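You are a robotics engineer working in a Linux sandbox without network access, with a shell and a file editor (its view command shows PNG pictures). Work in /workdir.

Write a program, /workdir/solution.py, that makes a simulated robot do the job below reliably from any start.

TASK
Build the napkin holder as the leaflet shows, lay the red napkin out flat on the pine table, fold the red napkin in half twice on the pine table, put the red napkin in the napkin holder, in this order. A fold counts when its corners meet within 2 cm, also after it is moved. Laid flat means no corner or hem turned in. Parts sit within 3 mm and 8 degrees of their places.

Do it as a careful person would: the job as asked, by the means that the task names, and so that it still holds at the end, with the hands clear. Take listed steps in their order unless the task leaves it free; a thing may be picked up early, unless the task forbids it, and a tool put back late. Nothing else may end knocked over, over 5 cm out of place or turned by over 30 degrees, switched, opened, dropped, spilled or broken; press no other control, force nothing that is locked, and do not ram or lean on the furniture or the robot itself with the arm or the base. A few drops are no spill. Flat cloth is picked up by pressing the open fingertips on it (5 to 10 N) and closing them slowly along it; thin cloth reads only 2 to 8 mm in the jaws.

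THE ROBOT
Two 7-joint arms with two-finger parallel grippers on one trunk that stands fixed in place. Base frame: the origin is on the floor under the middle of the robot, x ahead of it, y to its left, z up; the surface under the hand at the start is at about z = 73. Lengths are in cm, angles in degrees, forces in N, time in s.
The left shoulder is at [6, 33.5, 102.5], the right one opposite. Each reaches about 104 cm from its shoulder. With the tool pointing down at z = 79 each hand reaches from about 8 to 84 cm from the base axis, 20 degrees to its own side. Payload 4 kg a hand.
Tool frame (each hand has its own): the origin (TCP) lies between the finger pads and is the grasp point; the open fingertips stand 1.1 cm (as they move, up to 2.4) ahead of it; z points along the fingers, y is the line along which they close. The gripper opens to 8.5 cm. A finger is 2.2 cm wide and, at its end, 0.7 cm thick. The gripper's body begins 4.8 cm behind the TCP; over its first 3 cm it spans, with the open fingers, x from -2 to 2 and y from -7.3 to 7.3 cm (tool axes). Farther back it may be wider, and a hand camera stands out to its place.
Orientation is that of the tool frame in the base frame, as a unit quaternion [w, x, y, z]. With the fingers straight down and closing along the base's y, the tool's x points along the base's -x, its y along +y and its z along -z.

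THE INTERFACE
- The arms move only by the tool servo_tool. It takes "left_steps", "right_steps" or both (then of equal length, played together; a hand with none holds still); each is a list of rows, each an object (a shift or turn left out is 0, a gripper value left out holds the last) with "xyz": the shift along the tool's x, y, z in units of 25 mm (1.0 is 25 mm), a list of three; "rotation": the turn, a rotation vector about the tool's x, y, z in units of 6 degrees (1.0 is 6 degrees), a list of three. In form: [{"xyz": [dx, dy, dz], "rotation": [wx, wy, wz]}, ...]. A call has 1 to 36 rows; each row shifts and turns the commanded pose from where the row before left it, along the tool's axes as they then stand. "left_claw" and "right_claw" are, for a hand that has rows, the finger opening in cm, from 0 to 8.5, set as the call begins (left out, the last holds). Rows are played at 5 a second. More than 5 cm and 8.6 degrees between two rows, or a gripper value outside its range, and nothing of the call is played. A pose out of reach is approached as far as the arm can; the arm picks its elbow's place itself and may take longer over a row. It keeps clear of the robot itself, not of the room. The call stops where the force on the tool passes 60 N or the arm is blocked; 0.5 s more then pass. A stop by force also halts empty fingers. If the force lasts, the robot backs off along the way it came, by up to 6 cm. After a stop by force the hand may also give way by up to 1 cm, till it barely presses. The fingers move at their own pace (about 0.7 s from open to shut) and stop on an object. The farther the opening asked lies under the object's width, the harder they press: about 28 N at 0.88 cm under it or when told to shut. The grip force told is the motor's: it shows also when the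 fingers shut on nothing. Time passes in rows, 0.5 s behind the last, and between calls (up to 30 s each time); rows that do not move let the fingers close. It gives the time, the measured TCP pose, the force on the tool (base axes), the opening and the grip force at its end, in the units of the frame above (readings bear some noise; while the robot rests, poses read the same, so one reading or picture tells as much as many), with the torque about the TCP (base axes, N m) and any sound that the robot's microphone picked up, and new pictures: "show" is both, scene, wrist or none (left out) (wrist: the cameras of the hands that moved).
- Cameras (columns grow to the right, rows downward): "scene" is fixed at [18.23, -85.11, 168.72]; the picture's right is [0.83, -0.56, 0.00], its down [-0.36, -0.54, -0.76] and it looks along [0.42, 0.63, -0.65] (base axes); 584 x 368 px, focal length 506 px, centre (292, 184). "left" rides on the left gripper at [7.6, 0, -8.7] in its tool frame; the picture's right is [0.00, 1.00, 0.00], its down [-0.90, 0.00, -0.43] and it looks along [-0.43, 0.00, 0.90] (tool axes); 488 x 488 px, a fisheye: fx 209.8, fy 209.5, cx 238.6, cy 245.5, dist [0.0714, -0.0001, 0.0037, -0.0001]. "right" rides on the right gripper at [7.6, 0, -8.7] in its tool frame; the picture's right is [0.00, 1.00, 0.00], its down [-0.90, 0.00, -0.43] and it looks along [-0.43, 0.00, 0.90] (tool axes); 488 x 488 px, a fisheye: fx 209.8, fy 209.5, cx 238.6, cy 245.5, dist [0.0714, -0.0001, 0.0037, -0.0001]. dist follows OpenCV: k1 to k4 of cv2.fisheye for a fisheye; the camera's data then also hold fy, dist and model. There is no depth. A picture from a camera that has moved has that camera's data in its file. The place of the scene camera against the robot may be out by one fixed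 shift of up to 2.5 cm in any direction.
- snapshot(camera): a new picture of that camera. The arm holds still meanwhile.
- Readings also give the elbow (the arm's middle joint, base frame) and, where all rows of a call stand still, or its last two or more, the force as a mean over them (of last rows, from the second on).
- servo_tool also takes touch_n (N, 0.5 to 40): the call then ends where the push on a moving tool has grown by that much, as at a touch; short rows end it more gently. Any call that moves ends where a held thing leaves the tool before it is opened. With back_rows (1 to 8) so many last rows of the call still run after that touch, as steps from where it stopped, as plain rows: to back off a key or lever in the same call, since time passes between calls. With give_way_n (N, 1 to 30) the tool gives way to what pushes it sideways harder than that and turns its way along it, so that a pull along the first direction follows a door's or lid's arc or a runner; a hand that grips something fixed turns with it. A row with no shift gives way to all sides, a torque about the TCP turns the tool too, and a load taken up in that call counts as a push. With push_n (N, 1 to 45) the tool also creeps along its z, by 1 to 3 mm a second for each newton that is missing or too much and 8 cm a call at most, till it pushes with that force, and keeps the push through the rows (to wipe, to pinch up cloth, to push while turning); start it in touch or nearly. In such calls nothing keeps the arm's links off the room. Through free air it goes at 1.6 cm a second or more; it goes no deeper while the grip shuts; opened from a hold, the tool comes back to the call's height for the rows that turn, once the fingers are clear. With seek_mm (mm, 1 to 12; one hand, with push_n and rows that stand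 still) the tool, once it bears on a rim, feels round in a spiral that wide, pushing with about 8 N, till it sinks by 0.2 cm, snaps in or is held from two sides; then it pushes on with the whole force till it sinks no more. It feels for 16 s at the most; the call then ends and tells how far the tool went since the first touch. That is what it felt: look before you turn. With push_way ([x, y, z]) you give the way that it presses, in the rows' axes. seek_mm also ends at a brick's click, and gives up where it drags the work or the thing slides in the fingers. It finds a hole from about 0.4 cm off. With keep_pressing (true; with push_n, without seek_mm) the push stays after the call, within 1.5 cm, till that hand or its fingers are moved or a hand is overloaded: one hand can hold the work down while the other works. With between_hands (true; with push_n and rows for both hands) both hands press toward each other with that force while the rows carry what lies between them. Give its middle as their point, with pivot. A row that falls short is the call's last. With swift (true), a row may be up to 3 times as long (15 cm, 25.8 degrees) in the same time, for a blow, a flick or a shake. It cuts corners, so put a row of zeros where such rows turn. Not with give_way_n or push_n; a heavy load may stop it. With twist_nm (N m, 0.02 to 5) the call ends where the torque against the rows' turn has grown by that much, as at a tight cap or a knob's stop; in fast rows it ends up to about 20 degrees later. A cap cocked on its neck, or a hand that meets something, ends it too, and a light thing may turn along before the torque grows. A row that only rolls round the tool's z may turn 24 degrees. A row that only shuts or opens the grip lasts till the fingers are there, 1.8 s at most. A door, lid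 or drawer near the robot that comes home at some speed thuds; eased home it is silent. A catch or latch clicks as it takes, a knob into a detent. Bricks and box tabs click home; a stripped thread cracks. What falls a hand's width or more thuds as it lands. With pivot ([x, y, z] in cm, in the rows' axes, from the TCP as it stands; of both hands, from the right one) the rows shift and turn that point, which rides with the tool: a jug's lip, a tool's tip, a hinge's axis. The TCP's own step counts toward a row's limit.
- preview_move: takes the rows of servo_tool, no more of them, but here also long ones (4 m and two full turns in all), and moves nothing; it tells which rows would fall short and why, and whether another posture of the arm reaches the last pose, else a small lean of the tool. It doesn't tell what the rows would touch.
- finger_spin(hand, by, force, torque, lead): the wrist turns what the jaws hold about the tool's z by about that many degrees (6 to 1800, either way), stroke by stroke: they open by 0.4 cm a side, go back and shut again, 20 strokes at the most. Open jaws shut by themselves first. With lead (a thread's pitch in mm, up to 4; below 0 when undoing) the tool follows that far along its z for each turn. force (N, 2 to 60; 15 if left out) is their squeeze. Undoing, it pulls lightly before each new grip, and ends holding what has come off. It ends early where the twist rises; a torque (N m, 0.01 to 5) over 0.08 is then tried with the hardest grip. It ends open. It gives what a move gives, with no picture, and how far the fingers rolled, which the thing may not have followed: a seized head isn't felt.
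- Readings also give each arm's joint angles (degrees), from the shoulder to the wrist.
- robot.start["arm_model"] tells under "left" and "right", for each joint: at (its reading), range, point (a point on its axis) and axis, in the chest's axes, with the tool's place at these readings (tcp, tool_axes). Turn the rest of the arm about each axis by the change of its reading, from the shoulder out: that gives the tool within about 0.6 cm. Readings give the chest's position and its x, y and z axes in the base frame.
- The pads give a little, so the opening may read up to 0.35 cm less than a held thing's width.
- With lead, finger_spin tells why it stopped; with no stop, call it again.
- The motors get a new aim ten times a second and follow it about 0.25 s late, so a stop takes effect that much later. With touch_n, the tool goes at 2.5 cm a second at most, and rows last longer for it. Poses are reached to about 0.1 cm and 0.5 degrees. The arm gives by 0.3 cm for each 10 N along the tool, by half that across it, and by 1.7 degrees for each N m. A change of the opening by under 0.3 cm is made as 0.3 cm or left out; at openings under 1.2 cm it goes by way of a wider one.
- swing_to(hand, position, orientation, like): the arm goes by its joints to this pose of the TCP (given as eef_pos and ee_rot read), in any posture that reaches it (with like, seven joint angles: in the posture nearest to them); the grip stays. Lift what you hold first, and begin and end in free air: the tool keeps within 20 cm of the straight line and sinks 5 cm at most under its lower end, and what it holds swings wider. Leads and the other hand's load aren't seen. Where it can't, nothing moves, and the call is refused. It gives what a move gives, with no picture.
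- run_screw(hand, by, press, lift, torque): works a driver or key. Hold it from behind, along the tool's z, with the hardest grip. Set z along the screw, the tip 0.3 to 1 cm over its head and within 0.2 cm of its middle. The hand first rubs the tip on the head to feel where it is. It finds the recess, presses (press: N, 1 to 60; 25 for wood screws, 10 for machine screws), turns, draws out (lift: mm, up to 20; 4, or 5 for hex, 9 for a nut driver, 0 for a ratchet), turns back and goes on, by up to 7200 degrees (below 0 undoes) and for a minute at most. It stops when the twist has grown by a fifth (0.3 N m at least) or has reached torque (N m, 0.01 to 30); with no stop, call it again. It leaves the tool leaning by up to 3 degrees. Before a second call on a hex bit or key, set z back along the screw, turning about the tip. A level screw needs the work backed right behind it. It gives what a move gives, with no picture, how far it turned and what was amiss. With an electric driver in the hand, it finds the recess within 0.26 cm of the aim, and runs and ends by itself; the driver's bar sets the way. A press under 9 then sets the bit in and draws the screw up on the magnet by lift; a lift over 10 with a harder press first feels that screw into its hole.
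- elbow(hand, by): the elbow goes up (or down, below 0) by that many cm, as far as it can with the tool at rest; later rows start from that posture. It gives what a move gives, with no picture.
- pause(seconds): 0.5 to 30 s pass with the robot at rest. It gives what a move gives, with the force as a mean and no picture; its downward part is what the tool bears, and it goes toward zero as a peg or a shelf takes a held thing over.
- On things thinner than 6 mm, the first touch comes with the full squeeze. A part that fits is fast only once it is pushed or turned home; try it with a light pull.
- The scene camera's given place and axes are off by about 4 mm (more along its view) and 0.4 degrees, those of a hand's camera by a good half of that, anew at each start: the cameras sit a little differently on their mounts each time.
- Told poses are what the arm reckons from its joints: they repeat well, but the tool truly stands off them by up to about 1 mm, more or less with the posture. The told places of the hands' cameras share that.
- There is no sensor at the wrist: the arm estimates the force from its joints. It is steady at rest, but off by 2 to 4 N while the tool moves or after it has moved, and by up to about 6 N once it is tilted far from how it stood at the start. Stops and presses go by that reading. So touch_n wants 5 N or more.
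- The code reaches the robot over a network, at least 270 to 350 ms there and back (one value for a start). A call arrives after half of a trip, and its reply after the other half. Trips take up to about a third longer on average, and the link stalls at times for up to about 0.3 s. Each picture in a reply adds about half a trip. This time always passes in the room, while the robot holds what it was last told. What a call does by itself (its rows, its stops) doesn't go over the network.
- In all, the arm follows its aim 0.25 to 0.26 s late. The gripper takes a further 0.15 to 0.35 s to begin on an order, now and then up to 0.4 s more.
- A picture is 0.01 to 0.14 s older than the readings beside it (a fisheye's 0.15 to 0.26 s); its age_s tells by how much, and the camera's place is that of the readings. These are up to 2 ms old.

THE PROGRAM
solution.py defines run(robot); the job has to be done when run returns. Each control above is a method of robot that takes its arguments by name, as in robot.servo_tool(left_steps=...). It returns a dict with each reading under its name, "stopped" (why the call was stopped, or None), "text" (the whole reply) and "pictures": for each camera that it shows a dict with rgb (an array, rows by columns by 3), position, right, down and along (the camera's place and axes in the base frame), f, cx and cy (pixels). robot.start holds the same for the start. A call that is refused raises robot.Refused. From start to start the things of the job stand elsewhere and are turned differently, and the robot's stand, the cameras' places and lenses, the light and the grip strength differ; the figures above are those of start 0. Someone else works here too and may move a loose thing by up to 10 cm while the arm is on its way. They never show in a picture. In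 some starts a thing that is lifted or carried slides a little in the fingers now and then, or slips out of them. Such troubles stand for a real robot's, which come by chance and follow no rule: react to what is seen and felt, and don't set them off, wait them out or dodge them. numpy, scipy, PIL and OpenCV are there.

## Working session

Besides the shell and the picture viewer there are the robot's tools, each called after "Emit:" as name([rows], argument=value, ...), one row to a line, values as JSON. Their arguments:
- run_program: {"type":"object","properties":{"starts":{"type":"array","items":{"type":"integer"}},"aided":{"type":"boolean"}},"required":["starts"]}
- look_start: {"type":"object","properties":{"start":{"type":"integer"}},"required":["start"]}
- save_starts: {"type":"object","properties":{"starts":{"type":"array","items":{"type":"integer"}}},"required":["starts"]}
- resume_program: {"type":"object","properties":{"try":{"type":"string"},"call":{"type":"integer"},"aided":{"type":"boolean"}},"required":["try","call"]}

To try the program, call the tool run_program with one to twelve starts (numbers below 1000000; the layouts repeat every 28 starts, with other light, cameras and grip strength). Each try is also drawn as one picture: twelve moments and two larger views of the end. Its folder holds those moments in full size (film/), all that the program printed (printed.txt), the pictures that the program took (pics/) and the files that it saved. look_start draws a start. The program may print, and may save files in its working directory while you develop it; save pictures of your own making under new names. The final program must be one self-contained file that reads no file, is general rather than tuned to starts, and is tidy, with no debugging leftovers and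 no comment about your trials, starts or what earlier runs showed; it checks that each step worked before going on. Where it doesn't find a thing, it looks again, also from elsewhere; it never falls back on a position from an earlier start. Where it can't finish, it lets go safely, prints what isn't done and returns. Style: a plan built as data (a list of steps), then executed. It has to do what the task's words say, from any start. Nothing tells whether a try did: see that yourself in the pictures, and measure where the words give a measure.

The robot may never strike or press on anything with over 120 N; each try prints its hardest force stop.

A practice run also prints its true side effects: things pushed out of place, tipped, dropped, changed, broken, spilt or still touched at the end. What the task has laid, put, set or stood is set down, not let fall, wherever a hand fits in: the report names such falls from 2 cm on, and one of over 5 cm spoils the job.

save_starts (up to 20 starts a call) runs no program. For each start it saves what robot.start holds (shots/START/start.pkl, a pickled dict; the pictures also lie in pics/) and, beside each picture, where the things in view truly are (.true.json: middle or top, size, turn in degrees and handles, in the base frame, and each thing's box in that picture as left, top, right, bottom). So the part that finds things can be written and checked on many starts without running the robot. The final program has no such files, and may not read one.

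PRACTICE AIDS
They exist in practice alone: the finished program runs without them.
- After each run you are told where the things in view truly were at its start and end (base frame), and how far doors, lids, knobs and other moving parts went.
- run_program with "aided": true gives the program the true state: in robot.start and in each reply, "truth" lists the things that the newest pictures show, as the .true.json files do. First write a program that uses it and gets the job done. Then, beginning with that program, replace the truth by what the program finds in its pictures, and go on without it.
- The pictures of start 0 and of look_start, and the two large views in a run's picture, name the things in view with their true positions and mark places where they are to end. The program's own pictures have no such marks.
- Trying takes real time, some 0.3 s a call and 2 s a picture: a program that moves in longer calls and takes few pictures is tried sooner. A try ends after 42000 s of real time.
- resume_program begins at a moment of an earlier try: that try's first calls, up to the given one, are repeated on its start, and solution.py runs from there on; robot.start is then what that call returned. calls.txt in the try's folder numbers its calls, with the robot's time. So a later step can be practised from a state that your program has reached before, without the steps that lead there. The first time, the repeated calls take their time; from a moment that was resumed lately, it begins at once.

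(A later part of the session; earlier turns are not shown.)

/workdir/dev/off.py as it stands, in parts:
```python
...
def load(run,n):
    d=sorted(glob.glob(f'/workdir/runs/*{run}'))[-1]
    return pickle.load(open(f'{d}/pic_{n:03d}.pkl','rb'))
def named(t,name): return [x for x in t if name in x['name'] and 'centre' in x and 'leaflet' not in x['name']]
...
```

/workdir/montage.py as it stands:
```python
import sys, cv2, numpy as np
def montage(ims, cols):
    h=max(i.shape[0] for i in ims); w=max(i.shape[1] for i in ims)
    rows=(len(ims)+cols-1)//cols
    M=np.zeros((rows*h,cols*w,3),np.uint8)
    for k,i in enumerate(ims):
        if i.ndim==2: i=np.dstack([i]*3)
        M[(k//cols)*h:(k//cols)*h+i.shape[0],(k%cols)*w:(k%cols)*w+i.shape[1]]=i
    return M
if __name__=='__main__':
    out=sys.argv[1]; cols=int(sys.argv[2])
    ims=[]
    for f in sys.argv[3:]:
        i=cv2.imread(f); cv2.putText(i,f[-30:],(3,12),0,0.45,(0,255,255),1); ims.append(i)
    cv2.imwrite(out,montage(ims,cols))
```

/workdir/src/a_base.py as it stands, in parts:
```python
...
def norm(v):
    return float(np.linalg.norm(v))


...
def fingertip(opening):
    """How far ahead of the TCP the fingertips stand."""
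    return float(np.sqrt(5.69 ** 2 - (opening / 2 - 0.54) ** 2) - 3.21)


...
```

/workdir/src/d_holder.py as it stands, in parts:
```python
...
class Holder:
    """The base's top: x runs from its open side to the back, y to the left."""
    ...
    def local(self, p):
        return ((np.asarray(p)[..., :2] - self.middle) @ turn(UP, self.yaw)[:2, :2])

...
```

```bash
cd /workdir && cat dev/lg.sh dev/fs.sh dev/rows.sh; W=260 dev/lg.sh 040_start9 28 52
```

```text
#!/bin/bash
# lg.sh RUN [from] [to]: compact log
d=$(ls -d /workdir/runs/*$1 | tail -1)
sed -e 's/ j \[[^]]*\]//g' -e "s/'//g" -e 's/ real [0-9]*//' -e 's/_steps//g' -e 's/servo //' -e 's/push_way: \[[^]]*\],\? \?//' $d/log.txt | grep -v snapshot | awk -v a=${2:-0} -v b=${3:-9999} '{ if ($1+0>0) n=$1; if (n>=a && n<=b) print }' | cut -c1-${W:-190}
#!/bin/bash
# fs.sh RUNPREFIX [pattern]: fold states
for d in /workdir/runs/$1*; do echo ${d##*/}; grep -h ">>.* top .* w " $d/log.txt | grep "${2:-.}" | cut -c7-${W:-150}; done
#!/bin/bash
# rows.sh RUNPREFIX [scale] [max cols] [skip]: one row of top pictures a start
rm -f /workdir/v/a.png; python - "$@" <<'P'
import sys,glob,cv2,numpy as np
sys.path.insert(0,'/workdir'); from montage import montage
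pre=sys.argv[1] if sys.argv[1]!='last' else sorted(glob.glob('/workdir/runs/*'))[-1].split('/')[-1][:3]
sc=float(sys.argv[2]) if len(sys.argv)>2 else 1; mx=int(sys.argv[3]) if len(sys.argv)>3 else 8; skip=int(sys.argv[4]) if len(sys.argv)>4 else 0
rows=[]
for run in sorted(glob.glob(f'/workdir/runs/{pre}*')):
    fs=sorted(glob.glob(run+'/top_*.png')); fs=fs[skip:skip+mx] if skip>=0 else fs[-mx:]
    r=[cv2.resize(cv2.imread(f),None,fx=sc,fy=sc,interpolation=cv2.INTER_AREA) for f in fs]
    if r: cv2.putText(r[0],run.split('start')[-1],(4,r[0].shape[0]-6),0,0.6,(0,255,255),2); rows.append(r)
n=max(map(len,rows)); cv2.imwrite('/workdir/v/a.png',montage([im for r in rows for im in r+[np.zeros_like(r[0])]*(n-len(r))],n)); print(pre)
P
28 {push_n: 7.0, right: 5} t 65.7  | r [51.03, 20.37, 75.44] w 3.99 g 0.4 F [-2.4, -0.6, 6.2]
29 {push_n: 7.0, left: 4, left_claw: 0.0, right: 4, right_claw: 0.0} t 72.1  | l [38.31, 40.98, 75.52] w 0.2 g 9.2 F [-1.0, -0.8, 6.7] | r [51.07, 20.43, 75.62] w 0.26 g 6.4 F [-0.6, -0.3, 7.0]
30 {left: 2, right: 2} t 73.3  | l [38.24, 41.02, 76.27] w 0.2 g 9.4 F [-0.3, -0.2, 0.3] | r [50.99, 20.34, 76.1] w 0.23 g 5.2 F [-0.5, -0.8, 1.3]
   >> pinched [0.2, 0.23]
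31 {left: 21, right: 21} t 78.4  | l [46.39, 44.84, 108.37] w 0.2 g 9.3 F [-1.7, -0.9, 1.7] | r [46.08, 20.08, 108.34] w 0.23 g 4.8 F [0.3, -1.5, -2.1]
32 {left: 8, right: 8, touch_n: 5} t 80.2 stopped in row 5 (left hand): the force on the tool changed by as much as was asked; the c | l [46.35, 45.46, 108.36] w 0.2 g 9.3 F [-1.2, -2.6, -0.3] | r [46.02, 19.62, 108.4] w 0.23 g 5.3 F [-0.4, 1.5, -1.3]
   >> STOP stopped in row 5 (left hand): the force on the tool changed  [-16.  37.  33.   0.]
33 {left: 26, right: 26} t 86.4  | l [40.28, 45.05, 88.55] w 0.2 g 9.4 F [-0.1, -0.9, 0.6] | r [40.88, 19.88, 88.37] w 0.23 g 4.6 F [-0.3, -0.7, 0.7]
34 {left: 14, right: 14} t 90.0  | l [19.65, 44.95, 77.28] w 0.2 g 9.2 F [-1.7, 0.0, -0.9] | r [19.3, 19.82, 77.56] w 0.23 g 4.4 F [-0.8, -0.1, 0.4]
35 {left: 4, left_claw: 4.0, right: 4, right_claw: 4.0} t 92.3  | l [19.68, 44.95, 77.31] w 3.99 g 0.1 F [-1.7, 0.2, -0.7] | r [19.33, 19.8, 77.58] w 4.03 g 0.1 F [-0.8, -0.3, 0.4]
36 {left: 4, right: 4} t 93.9  | l [19.65, 44.87, 85.27] w 3.99 g 0.1 F [-2.2, 0.6, -1.1] | r [19.38, 19.81, 85.61] w 4.03 g 0.0 F [-2.5, -0.5, 0.7]
37 {right: 15} t 97.9  | r [41.47, -23.77, 98.1] w 4.03 g 0.2 F [-2.0, -0.2, -0.8]
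38 {left: 13, left_claw: 8.5} t 101.3  | l [37.63, 32.5, 100.43] w 8.51 g 0.1 F [-1.4, -1.1, -0.3]
   >> look 39 0.79 top 73.8 err [0.1, 0.1, 9.4, 9.0] box [28.  24.1 31.  24.3] [0.8 1.2 0.4 0.7] short 4.7
40 {left: 1, left_claw: 8.5} t 103.1  | l [37.44, 32.2, 100.45] w 8.51 g 0.1 F [-1.5, -1.1, 0.3]
   >> look 41 0.79 top 73.8 err [0.1, 0.1, 9.4, 9.0] box [29.1 24.1 30.7 24.3] [1.3 1.6 0.4 0.7] short 4.8
42 {left: 1, left_claw: 8.5} t 104.9  | l [37.56, 32.02, 100.35] w 8.51 g 0.0 F [-1.4, 0.2, 0.5]
   >> look 43 0.79 top 73.8 err [0.1, 0.1, 9.4, 9.0] box [28.5 24.3 30.9 24.3] [1.3 1.  0.4 0.8] short 4.7
44 {left: 1, left_claw: 8.5} t 106.6  | l [37.44, 31.84, 100.34] w 8.51 g 0.1 F [-1.0, 0.1, 0.3]
   >> look 45 0.79 top 73.8 err [0.1, 0.1, 9.4, 9.0] box [28.5 24.1 30.9 24.3] [1.4 1.  0.4 0.8] short 4.7
46 {left: 1, left_claw: 8.5} t 108.3  | l [37.52, 31.97, 100.48] w 8.51 g 0.0 F [-0.4, -0.2, 1.2]
   >> look 47 0.79 top 73.8 err [0.1, 0.1, 9.4, 9.0] box [29.1 24.3 30.8 24.2] [1.6 1.2 0.4 0.7] short 4.7
48 {left: 1, left_claw: 8.5} t 110.1  | l [37.57, 31.95, 100.44] w 8.51 g 0.0 F [-0.4, -1.0, 0.1]
   >> look 49 0.79 top 73.8 err [0.1, 0.1, 9.4, 9.0] box [29.  24.1 30.8 24.3] [1.4 1.2 0.3 0.7] short 4.8
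50 {left: 1, left_claw: 8.5} t 111.9  | l [37.44, 31.99, 100.37] w 8.51 g 0.0 F [-0.9, -1.3, 1.1]
   >> look 51 0.79 top 73.8 err [0.1, 0.1, 9.4, 9.0] box [28.9 24.1 30.8 24.4] [1.6 1.2 0.3 0.8] short 4.8
```

```bash
cd /workdir && dev/fs.sh 040; grep -h ">> \(jut\|clamped\|swing refused\|pinched\|lies\)" runs/040_start0/log.txt; echo;  W=200 dev/lg.sh 040_start22 48 62
```

```text
040_start0
hang1 63 0-3 0.1 0.4 0.4 | 1-2 2.7 0.4 0.3 top 93.5 w [0.2, 0.2]
F1 69 0-3 -0.1 0.5 0.1 | 1-2 0.9 0.7 0.2 top 74.5 w [8.53, 3.48]
held 94 max 3.5 at -17.2 30.7 : -0.7 -0.7 3.1 | 0.8 0.8 0.3 | -0.1 -0.0 0.1 | -0.1 -0.0 2.1 top 76.5 w [0.28, 3.48]
F2 99 max 10.5 at -19.7 24.7 : -3.3 -4.6 0.1 | 2.6 4.0 0.1 | 2.4 4.0 0.1 | -1.8 -3.4 0.1 top 75.5 w [8.53, 3.48]
hang 134 0-1 12.6 -7.2 0.1 | 3-2 4.2 -5.1 19.8 top 98.8 w [0.15, 3.48]
laid 139 0-3 11.1 -12.4 0.0 | 1-2 -8.6 26.7 0.0 top 79.5 w [0.15, 3.48]
END 143 0-3 10.9 -12.4 0.0 | 1-2 -8.8 26.7 0.1 top 79.4 w [8.53, 3.48]
040_start20
hang1 65 0-3 0.9 0.4 0.6 | 1-2 0.0 0.4 -0.4 top 93.3 w [0.24, 0.24]
F1 71 0-3 -0.2 0.2 0.8 | 1-2 0.5 0.5 0.0 top 74.3 w [8.53, 3.52]
held 96 max 1.2 at -18.2 29.7 : -0.0 -0.6 0.1 | 0.3 0.6 0.1 | -0.3 0.2 0.1 | 0.0 -0.1 0.6 top 75.4 w [0.2, 3.52]
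F2 101 max 1.2 at -18.1 28.6 : 0.0 -0.6 0.1 | 0.3 0.6 0.1 | -0.4 0.1 0.1 | 0.1 -0.1 0.3 top 74.9 w [8.53, 3.52]
hang 129 max 1.1 at -25.6 45.5 : 0.3 -0.0 27.9 | -0.4 0.0 27.3 | 0.3 0.1 26.9 | -0.1 -0.1 27.9 top 100.9 w [0.28, 3.52]
laid 134 max 1.1 at -4.6 5.1 : 0.2 0.3 6.8 | -0.3 -0.3 6.1 | 0.1 0.1 5.8 | -0.0 -0.1 6.8 top 79.8 w [0.28, 3.52]
END 138 max 1.0 at -6.9 7.6 : 0.2 0.4 2.9 | -0.2 -0.3 2.9 | 0.3 0.1 2.9 | -0.3 -0.2 3.5 top 77.8 w [8.53, 3.52]
040_start22
040_start25
040_start8
040_start9
   >> lies 365 0.98
   >> pinched [0.2, 0.15]
   >> lies 519 0.98
   >> pinched [0.2, 0.2]
   >> jut 0.9 [1.7 8.4]
   >> jut 0.5 [-0.1 -0.1]
   >> clamped 88 0 [5.5, -2.9, -1.2] 2 [20.1, -44.6, 26.3] z [72.7, 73.3, 73.1, 72.1]
   >> jut 144.2 [ 0.6 21.9]
   >> jut 5.0 [-0.5  2.9]
   >> jut -7.1 [ 0.2 -0.2]
   >> jut -2.9 [-0.2 -0.2]
   >> clamped 131 3 [0.9, -4.0, 1.1] 1 [19.8, -74.4, 26.1] z [69.1, 73.1, 73.1, 70.1]

48 {right: 15} t 119.5  | r [48.81, -29.85, 98.13] w 0.0 g 28.5 F [-2.5, -1.1, 1.1]
49 {left: 10, left_claw: 8.5} t 122.4  | l [46.59, 27.04, 100.44] w 8.48 g 0.1 F [1.3, 1.6, -2.3]
   >> look 50 1.0 top 73.5 err [0.2, 0.4, 0.3, 0.1] box [30.9 30.5 31.1 31.1] [0.4 0.3 0.3 0.2] short 0.7
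51 {left: 15, left_claw: 4.4} t 126.9  | l [55.3, 41.43, 79.28] w 4.49 g 0.0 F [0.7, -0.7, 0.6]
52 {right: 15, right_claw: 4.4} t 130.7  | r [52.61, 12.93, 79.29] w 4.49 g 0.1 F [-0.7, -1.5, -1.3]
   >> lies 533 0.99
54 {left: 3} t 132.6  | l [55.28, 41.4, 75.82] w 4.49 g 0.1 F [0.3, 0.4, 0.3]
55 {push_n: 7.0, left: 5} t 135.7  | l [55.38, 41.45, 75.3] w 4.46 g 0.8 F [0.0, -0.7, 7.2]
56 {right: 3} t 137.1  | r [52.25, 12.95, 75.88] w 4.49 g 0.0 F [-1.5, -0.3, 0.2]
57 {push_n: 7.0, right: 5} t 138.8  | r [52.35, 13.01, 75.32] w 4.49 g 0.5 F [-2.8, -2.5, 7.9]
58 {push_n: 7.0, left: 4, left_claw: 0.0, right: 4, right_claw: 0.0} t 145.2  | l [55.37, 41.5, 75.53] w 0.79 g 29.5 F [-1.1, -1.0, 8.7] | r [52.45, 13.11, 75.55] w 0.49 g 3.8 F [-0.1, -1.6, 7.2]
59 {left: 2, right: 2} t 146.9  | l [55.27, 41.43, 76.09] w 0.76 g 27.6 F [0.3, -0.3, -0.7] | r [52.31, 12.96, 75.85] w 0.2 g 34.7 F [-1.2, -0.5, -1.6]
   >> pinched [0.76, 0.2]
60 {left: 4, left_claw: 4.4, right: 4, right_claw: 4.4} t 149.1  | l [55.28, 41.43, 76.09] w 4.46 g 0.0 F [0.3, -0.3, -0.7] | r [52.31, 12.96, 75.85] w 4.46 g 0.0 F [-1.2, -0.5, -1.7]
61 {left: 4, right: 4} t 150.9  | l [55.27, 41.35, 84.09] w 4.46 g 0.0 F [0.2, 1.5, -0.7] | r [52.31, 12.99, 83.83] w 4.46 g 0.0 F [-1.0, -0.7, 0.0]
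```

```bash
cd /workdir && cat dev/show.py; W=200 dev/lg.sh 040_start0 76 100; ls runs/040_start0/*.pkl
```

```text
# show.py RUN|last cols scale n1 n2 ... : montage of the pictures of those calls
import sys,glob,pickle,cv2,numpy as np
sys.path.insert(0,'/workdir'); from montage import montage
run=sorted(glob.glob('/workdir/runs/*'+(sys.argv[1] if sys.argv[1]!='last' else '')+'*'))[-1]
cols=int(sys.argv[2]); sc=float(sys.argv[3]); ims=[]
fs=sorted(glob.glob(run+'/pic_*.pkl'))
want=sys.argv[4:]
for f in fs:
    n=int(f[-7:-4])
    if want and not any((int(w.split('-')[0])<=n<=int(w.split('-')[-1])) for w in want): continue
    for c,p in pickle.load(open(f,'rb'))[0].items():
        i=cv2.resize(p['rgb'][...,::-1],None,fx=sc,fy=sc,interpolation=cv2.INTER_AREA if sc<1 else cv2.INTER_CUBIC); cv2.putText(i,f'{n} {c}',(3,14),0,0.5,(0,255,255),1); ims.append(i)
cv2.imwrite('/workdir/v/a.png',montage(ims,cols)); print(run,len(ims))
76 {left: 4} t 188.5  | l [54.55, 44.33, 81.7] w 8.53 g 0.1 F [1.2, 0.0, -1.6]
77 {left: 5, left_claw: 8.5} t 190.3  | l [47.28, 45.9, 93.54] w 8.53 g 0.1 F [1.7, -0.2, -2.4]
   >> look 78 0.49 top 74.4 err [31.3, 30.4, 0.2, 1.1] box [15.1 29.8 15.2 28.7] [0.3 0.5 0.3 0.3] short 8.5
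   >> jut 0.5 [-0.1 -0.1]
79 swing {hand: left, position: [56.43, 54.36, 87.43], orientation: [0.36, 0.93, -0.09, -0.03], like: [-24.0, 55.0, 34.0, 80.0, -50.0, 90.0, 47.77]} t 194.8  | l [56.39, 54.38, 87.38] w 8.53 g 0.1 F [
80 {left: 3, left_claw: 6.0} t 196.2  | l [57.49, 59.87, 77.91] w 6.0 g 0.0 F [-1.4, 0.1, -0.1]
81 {left: 13, touch_n: 8} t 200.7  | l [56.88, 56.75, 75.93] w 6.0 g 0.1 F [-0.9, -0.3, -2.7]
83 {left: 1, left_claw: 4.5} t 202.7  | l [56.94, 57.4, 75.83] w 4.53 g 0.1 F [-0.2, -0.8, -1.5]
84 {left: 1, left_claw: 3.2} t 204.2  | l [57.11, 57.96, 75.73] w 3.2 g 0.0 F [0.3, -1.7, -1.6]
85 {left: 1, left_claw: 2.0} t 205.6  | l [57.19, 58.45, 75.46] w 2.0 g 0.0 F [0.2, -1.2, -1.2]
86 {left: 4, left_claw: 0.0} t 207.6  | l [57.19, 58.45, 75.51] w 0.28 g 28.4 F [0.1, -1.2, 0.1]
   >> clamped 88 0 [5.5, -2.9, -1.2] 2 [20.1, -44.6, 26.3] z [72.7, 73.3, 73.1, 72.1]
89 {left: 21} t 213.5  | l [55.69, 50.24, 78.11] w 0.28 g 27.8 F [1.8, 0.0, -1.8]
   >> flipped 91 3 [6.6, 1.5, -1.7] 2 [20.0, -44.6, 26.3] z [78.3, 73.3, 73.1, 76.7]
92 {left: 28} t 220.8  | l [51.76, 29.31, 75.7] w 0.28 g 27.5 F [1.8, 1.2, -1.0]
   >> held 94 max 3.5 at -17.2 30.7 : -0.7 -0.7 3.1 | 0.8 0.8 0.3 | -0.1 -0.0 0.1 | -0.1 -0.0 2.1 top 76.5 w [0.28, 3.48]
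95 {left: 4, left_claw: 1.4} t 223.6  | l [51.79, 29.34, 75.77] w 1.35 g 0.0 F [2.0, 1.2, 0.6]
96 {left: 10} t 226.4  | l [50.79, 24.3, 76.56] w 1.4 g 0.2 F [2.2, -0.8, -1.9]
97 {left: 4} t 228.1  | l [50.92, 24.38, 84.52] w 1.4 g 0.3 F [1.8, -0.2, -0.5]
98 {left: 6, left_claw: 8.5} t 230.2  | l [45.27, 35.66, 90.54] w 8.53 g 0.1 F [1.6, -1.5, -1.4]
   >> look 99 0.31 top 75.5 err [10.4, 10.4, 33.1, 32.9] box [14.  19.  15.7 19.4] [0.2 1.5 0.2 0.3] short 11.5
   >> F2 99 max 10.5 at -19.7 24.7 : -3.3 -4.6 0.1 | 2.6 4.0 0.1 | 2.4 4.0 0.1 | -1.8 -3.4 0.1 top 75.5 w [8.53, 3.48]
   >> jut 144.2 [ 0.6 21.9]
100 {left: 11, left_claw: 8.5} t 233.8  | l [50.95, 28.02, 78.02] w 8.53 g 0.0 F [0.1, -0.9, 0.1]
runs/040_start0/pic_001.pkl
runs/040_start0/pic_004.pkl
runs/040_start0/pic_006.pkl
runs/040_start0/pic_008.pkl
runs/040_start0/pic_010.pkl
runs/040_start0/pic_012.pkl
runs/040_start0/pic_019.pkl
runs/040_start0/pic_022.pkl
runs/040_start0/pic_037.pkl
runs/040_start0/pic_045.pkl
runs/040_start0/pic_050.pkl
runs/040_start0/pic_053.pkl
runs/040_start0/pic_063.pkl
runs/040_start0/pic_069.pkl
runs/040_start0/pic_071.pkl
runs/040_start0/pic_078.pkl
runs/040_start0/pic_082.pkl
runs/040_start0/pic_087.pkl
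runs/040_start0/pic_088.pkl
runs/040_start0/pic_090.pkl
runs/040_start0/pic_091.pkl
runs/040_start0/pic_093.pkl
runs/040_start0/pic_094.pkl
runs/040_start0/pic_099.pkl
runs/040_start0/pic_107.pkl
runs/040_start0/pic_114.pkl
runs/040_start0/pic_121.pkl
runs/040_start0/pic_125.pkl
runs/040_start0/pic_130.pkl
runs/040_start0/pic_131.pkl
runs/040_start0/pic_134.pkl
runs/040_start0/pic_139.pkl
runs/040_start0/pic_143.pkl
```

```bash
cd /workdir && python dev/show.py 040_start0 4 0.85 69 78 82 87 90 93 99 && cp v/a.png v/b.png && python dev/show.py 040_start20 4 0.85 71 80 84 89 92 95 101 138
```

```text
/workdir/runs/040_start0 7
/workdir/runs/040_start20 8
```

View /workdir/v/b.png

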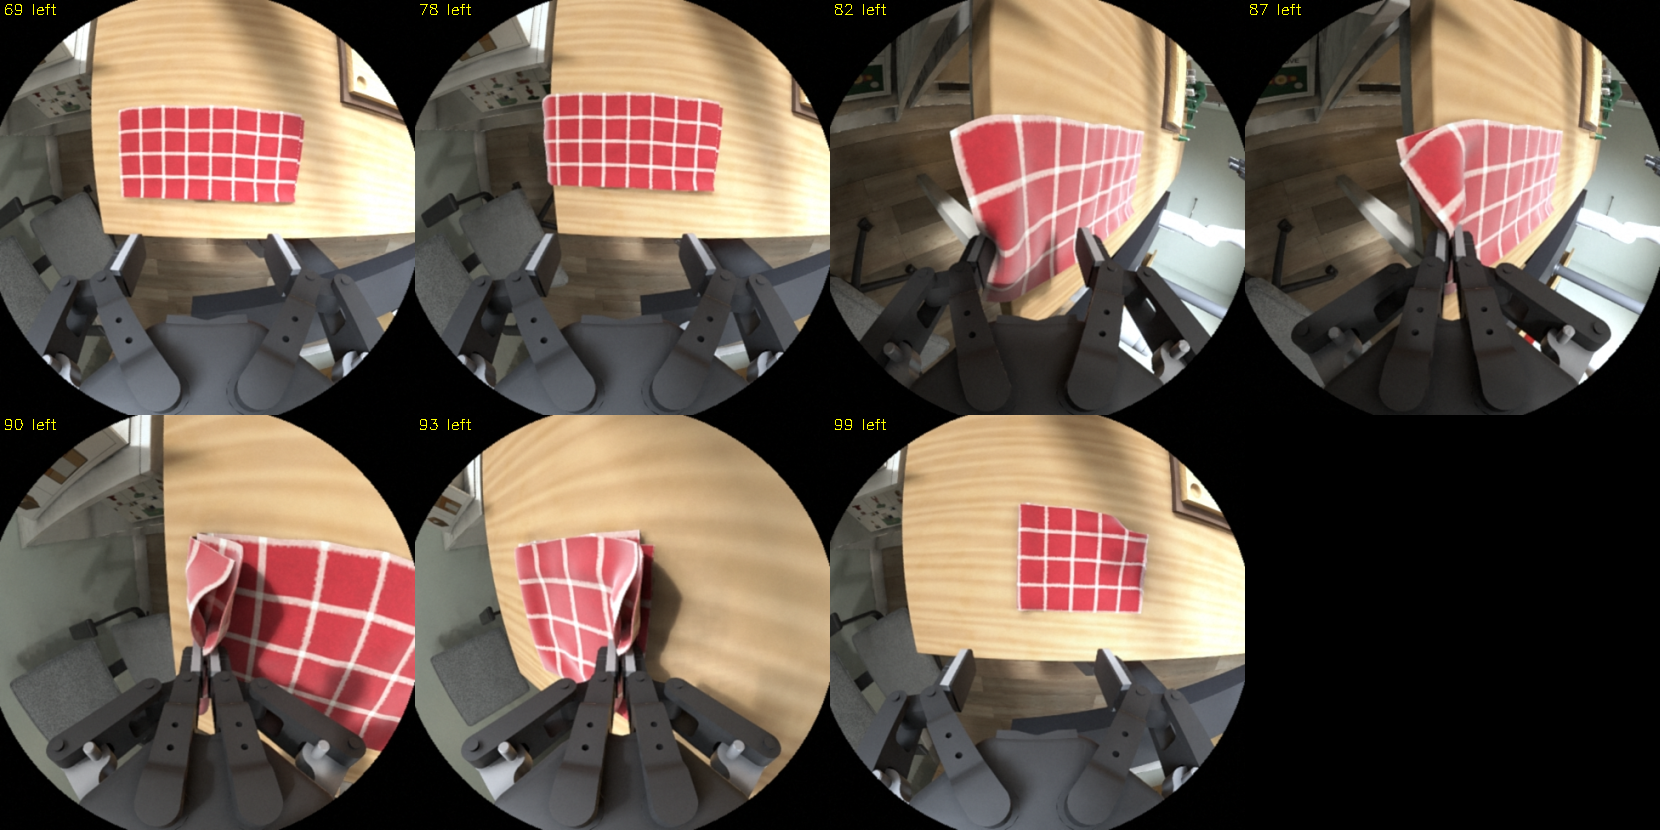

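View /workdir/v/a.png

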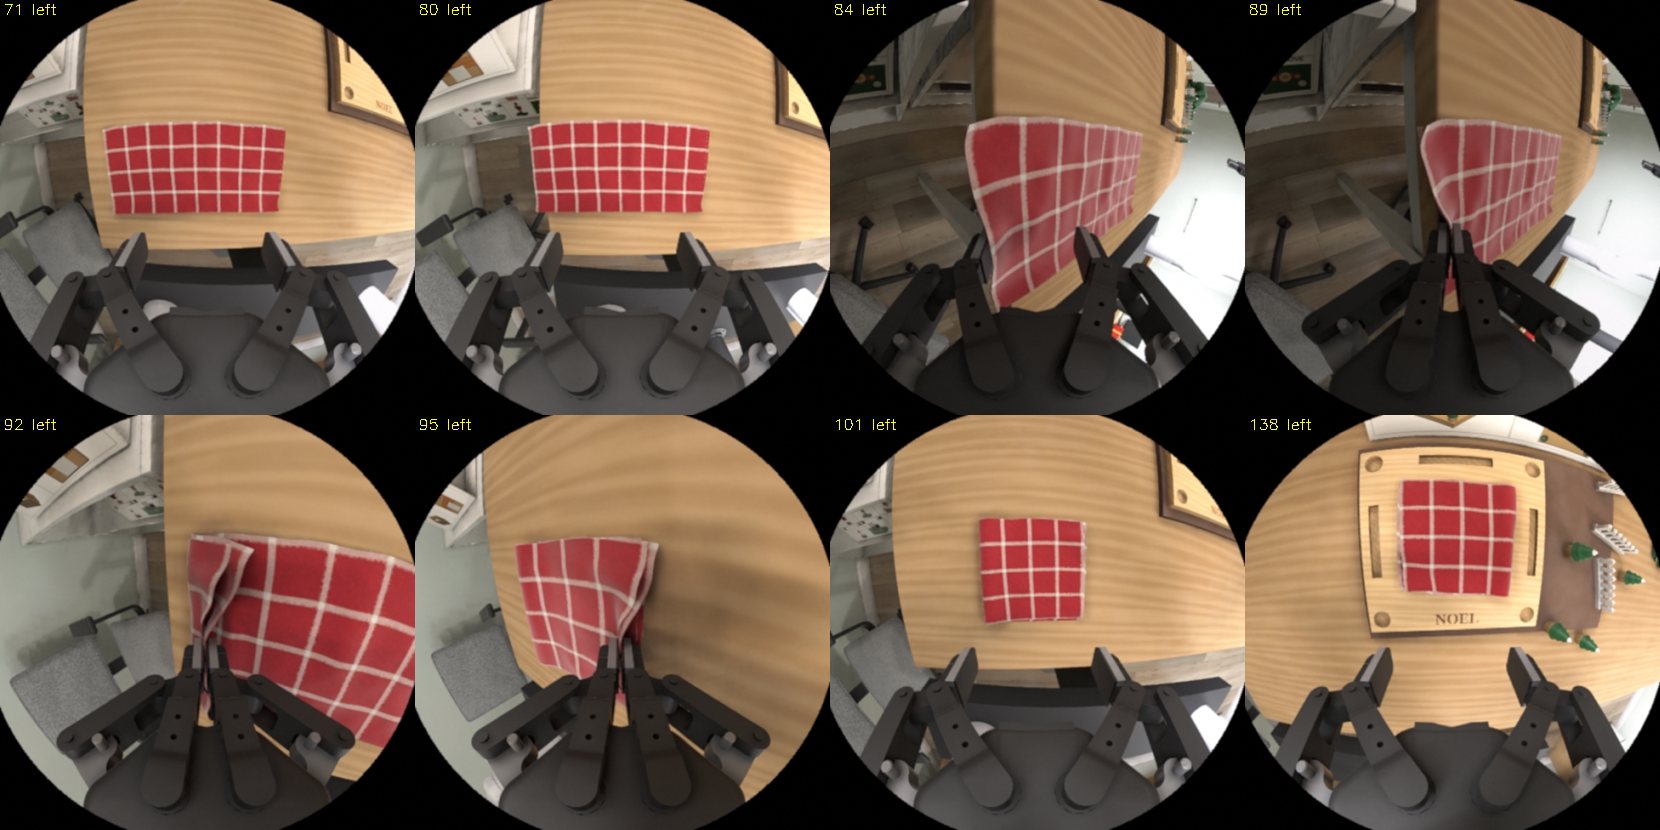

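```bash
cd /workdir && cat > dev/t_over.py <<'E'
exec(open('/workdir/dev/off.py').read())
import re
def tab(run):
    for f in sorted(glob.glob(f'/workdir/runs/{run}/pic_*.pkl')):
        t=[x for x in pickle.load(open(f,'rb'))[1] if x['name']=='pine table']
        if t: return t[0]
for run,ns in (('040_start0',(69,78,82,87,90,93)),('040_start20',(71,80,84,89,92,95))):
    T=tab(run); print(T)
    c=np.array(T.get('top',T.get('centre'))); F=Holder(c[:2],T['yaw']+90); half=T['size'][0]/2
    for n in ns:
        pics,t=load(run,n); k=np.array(named(t,'red napkin')[0]['own_corners']); p,R=pics['left']['tool']; w=pics['left']['opening']
        tip=p+R@(0,-w/2,fingertip(w))
        f=lambda q:np.round(np.c_[F.local(q)-(0,half),q[:,2]-73],1).tolist()
        print(n,f(k),'tip',f(tip[None]))
E
python dev/t_over.py
```

```text
{'name': 'pine table', 'top': [64.9, -26.4, 73.0], 'size': [160.0, 78.0], 'yaw': -100.0}Traceback (most recent call last):
  File "/workdir/dev/t_over.py", line 11, in <module>
    pics,t=load(run,n); k=np.array(named(t,'red napkin')[0]['own_corners']); p,R=pics['left']['tool']; w=pics['left']['opening']
                                                                                 ~~~~~~~~~~~~^^^^^^^^
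KeyError: 'tool'
```

```bash
cd /workdir && sed -i "s/p,R=pics\['left'\]\['tool'\]; w=pics\['left'\]\['opening'\]/p,R=mkview(pics['left']).tool; w=6 if n in (82,84) else 0/" dev/t_over.py && python dev/t_over.py; cat src/c_view.py
```

```text
{'name': 'pine table', 'top': [64.9, -26.4, 73.0], 'size': [160.0, 78.0], 'yaw': -100.0}
69 [[-16.1, -4.9, 0.2], [-16.4, -36.1, 0.3], [-17.3, -36.8, 0.1], [-16.0, -5.3, 0.1]] tip [[-29.7, -20.1, 18.1]]
78 [[-14.2, 3.0, -1.2], [-14.4, -27.4, 0.3], [-15.2, -28.3, 0.1], [-14.2, 2.6, -1.0]] tip [[-29.7, -11.8, 18.1]]
82 [[-14.8, 3.4, -0.7], [-14.4, -27.4, 0.3], [-15.2, -28.3, 0.1], [-14.6, 2.9, -0.6]] tip [[-22.4, 1.4, -0.5]]
87 [[-16.7, 3.5, -0.3], [-14.3, -27.1, 0.3], [-15.2, -27.9, 0.1], [-15.4, 3.3, -0.9]] tip [[-22.4, 0.6, 0.7]]
90 [[-15.5, -8.0, 5.3], [-14.3, -27.1, 0.3], [-15.2, -27.9, 0.1], [-15.8, -7.0, 3.6]] tip [[-22.4, -4.9, 3.0]]
93 [[-15.7, -28.9, 3.0], [-14.3, -27.2, 0.3], [-15.2, -28.0, 0.1], [-15.2, -28.0, 2.0]] tip [[-22.7, -26.0, 0.7]]
{'name': 'pine table', 'top': [69.5, -31.3, 73.0], 'size': [160.0, 78.0], 'yaw': -85.0}
71 [[-16.6, -3.5, 0.9], [-16.3, -34.8, 0.1], [-16.9, -35.3, 0.1], [-16.4, -3.7, 0.1]] tip [[-27.2, -20.0, 18.1]]
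80 [[-14.9, 3.1, 0.5], [-14.8, -28.2, 0.1], [-15.5, -28.7, 0.1], [-14.9, 2.6, -0.3]] tip [[-25.9, -12.4, 18.0]]
84 [[-14.9, 3.0, 0.9], [-14.8, -28.2, 0.1], [-15.5, -28.7, 0.1], [-14.8, 2.7, 0.0]] tip [[-23.0, 1.4, -0.5]]
89 [[-15.1, 2.8, 1.4], [-14.8, -28.2, 0.1], [-15.5, -28.7, 0.1], [-15.1, 2.7, 0.3]] tip [[-22.9, 0.5, 0.7]]
92 [[-15.5, -8.1, 2.4], [-14.8, -28.2, 0.1], [-15.5, -28.7, 0.1], [-15.3, -6.8, 2.8]] tip [[-22.9, -5.1, 3.0]]
95 [[-15.2, -29.5, 0.1], [-14.9, -28.3, 0.1], [-15.4, -28.8, 0.1], [-15.1, -29.1, 0.6]] tip [[-22.9, -27.2, 0.8]]


# ---------------------------------------------------------------- pictures

def disc(radius):
    return cv2.getStructuringElement(cv2.MORPH_ELLIPSE, (2 * radius + 1,) * 2)


def told_pose(picture):
    left, _, right = np.linalg.svd(np.column_stack([picture[key] for key in ("right", "down", "along")]))
    return np.asarray(picture["position"], float), left @ right


class View:
    """A hand camera's picture. `mount` corrects the camera's told place (cm) and axes (degrees)."""

    def __init__(self, picture, tool, opening, mount):
        self.picture, self.tool, self.opening = picture, tool, opening
        self.rgb = np.asarray(picture["rgb"], np.float32)
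        self.focal = np.array([picture["f"], picture["fy"]])
        self.centre = np.array([picture["cx"], picture["cy"]])
        self.distortion = np.asarray(picture["dist"], float)
        self.set_mount(mount)

    @cached_property
    def shade(self):
        return np.log(self.rgb.mean(-1) + 20)

    @cached_property
    def clear(self):
        """1 where the picture shows the room, 0 where it shows the gripper or the lens's dark rim."""
        p, R = self.tool
        pixels = np.stack(np.indices(self.rgb.shape[:2])[::-1], -1)[::2, ::2]
        origin, rays = (self.origin - p) @ R, self.rays(pixels) @ R
        clear = np.linalg.norm(pixels - self.centre, axis=-1) < 1.15 * self.focal[0]
        for x in (1.4, 0.0, -1.1):
            crossings = origin + rays * ((x - origin[0]) / np.minimum(rays[..., :1], -1e-3))
            clear &= gripper_gaps(crossings, gripper_boxes(self.opening)) > 0.3
        return cv2.resize(clear.astype(np.float32), self.rgb.shape[1::-1])

    @cached_property
    def logs(self):
        return np.log(cv2.GaussianBlur(self.rgb, (0, 0), 0.7) + 8).transpose(2, 0, 1)

    @cached_property
    def redness(self):
        """About 1 on the red cloth, about 0 on wood and on white."""
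        red, green, blue = np.log(self.rgb + 8).transpose(2, 0, 1)
        return cv2.GaussianBlur(red - 2 * green + blue, (0, 0), 0.6)

    @cached_property
    def any_green(self):
        red, green, blue = self.logs
        tint = green - 0.75 * red - 0.25 * blue - 0.1 * np.maximum(green - 4.4, -0.7)
        return np.clip((tint - 0.04) / 0.14, 0, 1) * (self.clear > 0.5)

    @cached_property
    def green(self):
        """How green each pixel is, leaving out patches too large to be trees."""
        count, labels, boxes, middles = cv2.connectedComponentsWithStats(np.uint8(self.any_green > 0.3))
        scale = np.linalg.norm(self.on_level(middles, TABLE_Z + 3) - self.origin, axis=1) / self.focal[0]
        cloth = (boxes[:, cv2.CC_STAT_AREA] * scale ** 2 > 45) & (np.arange(count) > 0)
        return self.any_green * (1 - cv2.dilate(np.uint8(cloth[labels]), disc(4)))

    @cached_property
    def true_red(self):
        """The red channel's logarithm, with overexposed wood made as red as the rest of the wood."""
        red, green, blue = self.logs
        seen, yellow = self.clear > 0.5, np.clip((green - blue - 0.04) / 0.05, 0, 1)
        tops = (np.clip((c - max(np.percentile(c[seen], 99.5), 5.4) + 0.055) / 0.03, 0, 1) for c in (red, green))
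        full_red, full_green = (cv2.dilate(np.float32(top), disc(1)) * yellow for top in tops)
        wood = seen & (full_red == 0) & (red > 4.6) & (red - blue > 0.2)
        green = green + full_green * np.maximum(blue + np.median(np.r_[(green - blue)[wood], 0.28]) - green, 0)
        return red + full_red * np.maximum(green + np.median(np.r_[(red - green)[wood], 0.2]) - red, 0)

    @cached_property
    def white(self):
        """How far each pixel stands out, in blue against red, from the wood and the board round it."""
        red, blue, seen = self.true_red, self.logs[2], self.clear > 0.5
        tint = np.float32(blue - red + 0.15 * np.minimum(red, np.percentile(red[seen], 40)))
        usable = (cv2.dilate(self.any_green, disc(1)) < 0.6) & seen
        smooth = cv2.GaussianBlur(tint, (0, 0), 1.5)
        crest = cv2.dilate(np.where(usable, smooth, np.float32(-9)), disc(7))
        ground = np.where(usable, cv2.erode(crest, disc(7)), np.float32(9))
        ground = cv2.dilate(cv2.erode(ground, disc(30)), disc(30))
        return np.clip((tint - ground - 0.03) / np.clip(crest - ground - 0.05, 0.13, 0.18), 0, 1) * usable

    def set_mount(self, mount):
        self.mount = mount
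        origin, axes = told_pose(self.picture)
        self.origin, self.axes = origin + axes @ mount[:3], axes @ rotation(mount[3:])

    def project(self, points):
        local = (np.asarray(points, float) - self.origin) @ self.axes
        radius = np.maximum(np.hypot(local[..., 0], local[..., 1]), 1e-9)
        angle = np.arctan2(radius, local[..., 2])
        bent = angle * np.polyval(np.r_[self.distortion[::-1], 1.0], angle * angle)
        return local[..., :2] * (bent / radius)[..., None] * self.focal + self.centre

    def rays(self, pixels):
        flat = (np.asarray(pixels, float) - self.centre) / self.focal
        bent = np.maximum(np.hypot(flat[..., 0], flat[..., 1]), 1e-9)
        angle = bent
        for _ in range(8):
            angle = bent / np.polyval(np.r_[self.distortion[::-1], 1.0], angle * angle)
        local = np.concatenate([flat * (np.sin(angle) / bent)[..., None], np.cos(angle)[..., None]], -1)
        return local @ self.axes.T

    def on_level(self, pixels, z):
        rays = self.rays(pixels)
        return self.origin + rays * ((z - self.origin[2]) / np.minimum(rays[..., 2], -1e-3))[..., None]

    def sample(self, image, points):
        """The image's values where these points are seen."""
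        pixels = self.project(points).astype(np.float32)
        flat = pixels.reshape(-1, 2)
        padded = np.resize(flat, (-(-len(flat) // 1024), 1024, 2))
        values = cv2.remap(image, padded, None, cv2.INTER_LINEAR)
        return values.reshape(-1, *image.shape[2:])[:len(flat)].reshape(pixels.shape[:-1] + image.shape[2:])


class Grid:
    """Square cells on a level plane; rows run along x, columns along y."""

    def __init__(self, middle, half_size, cell):
        self.cell = cell
        self.corner = np.asarray(middle, float)[:2] - half_size
        self.shape = (int(2 * half_size / cell) + 1,) * 2

    def points(self, z):
        xy = self.xy(np.stack(np.indices(self.shape), -1))
        return np.concatenate([xy, np.full(self.shape + (1,), z)], -1)

    def xy(self, cells):
        return self.corner + np.asarray(cells, float) * self.cell

    def cells(self, xy):
        return (np.asarray(xy, float)[..., :2] - self.corner) / self.cell
```

```bash
cd /workdir; for d in runs/040*; do grep -o " t [0-9.]* real [0-9]*" $d/log.txt | tail -1; done; for d in runs/021*; do grep -o " t [0-9.]* real [0-9]*" $d/log.txt | tail -1; done | tr '\n' ';'; grep -h -A1 "touch_n': 5" runs/0{35,37,38,39,40}_*/log.txt | grep touch | python -c "
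import sys,re,numpy as np
o=[]
for l in sys.stdin:
    m=re.findall(r'\| [lr] \[([^\]]*)\]',l)
    if len(m)==2: a,b=[np.array(eval(x)) for x in m]; o.append(round(np.linalg.norm(a-b),1))
print(o)"; dev/rows.sh 040 0.5 4 0
```

```text
 t 330.5 real 1325
 t 327.2 real 1395
 t 150.9 real 469
 t 107.9 real 356
 t 111.2 real 305
 t 111.9 real 338
 t 227.9 real 316; t 718.4 real 799; t 407.7 real 448; t 347.0 real 385; t 482.6 real 511; t 383.9 real 414; t 733.6 real 739; t 394.1 real 418; t 486.5 real 545; t 487.8 real 527;[np.float64(27.2), np.float64(29.5), np.float64(26.3), np.float64(19.2), np.float64(28.9), np.float64(28.5), np.float64(29.0), np.float64(19.6), np.float64(29.3), np.float64(23.6), np.float64(29.2), np.float64(29.1), np.float64(27.9), np.float64(26.9), np.float64(23.5), np.float64(27.5), np.float64(29.2), np.float64(27.9), np.float64(22.0), np.float64(22.9), np.float64(26.3), np.float64(24.8), np.float64(29.0), np.float64(29.0), np.float64(29.2), np.float64(29.0), np.float64(29.1), np.float64(26.5), np.float64(25.6), np.float64(29.0), np.float64(29.2), np.float64(29.2), np.float64(29.1), np.float64(26.5), np.float64(27.4), np.float64(29.0), np.float64(29.2), np.float64(29.2), np.float64(29.1), np.float64(26.5), np.float64(26.7), np.float64(29.0), np.float64(29.2), np.float64(28.9), np.float64(29.1), np.float64(25.8)]
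040
```

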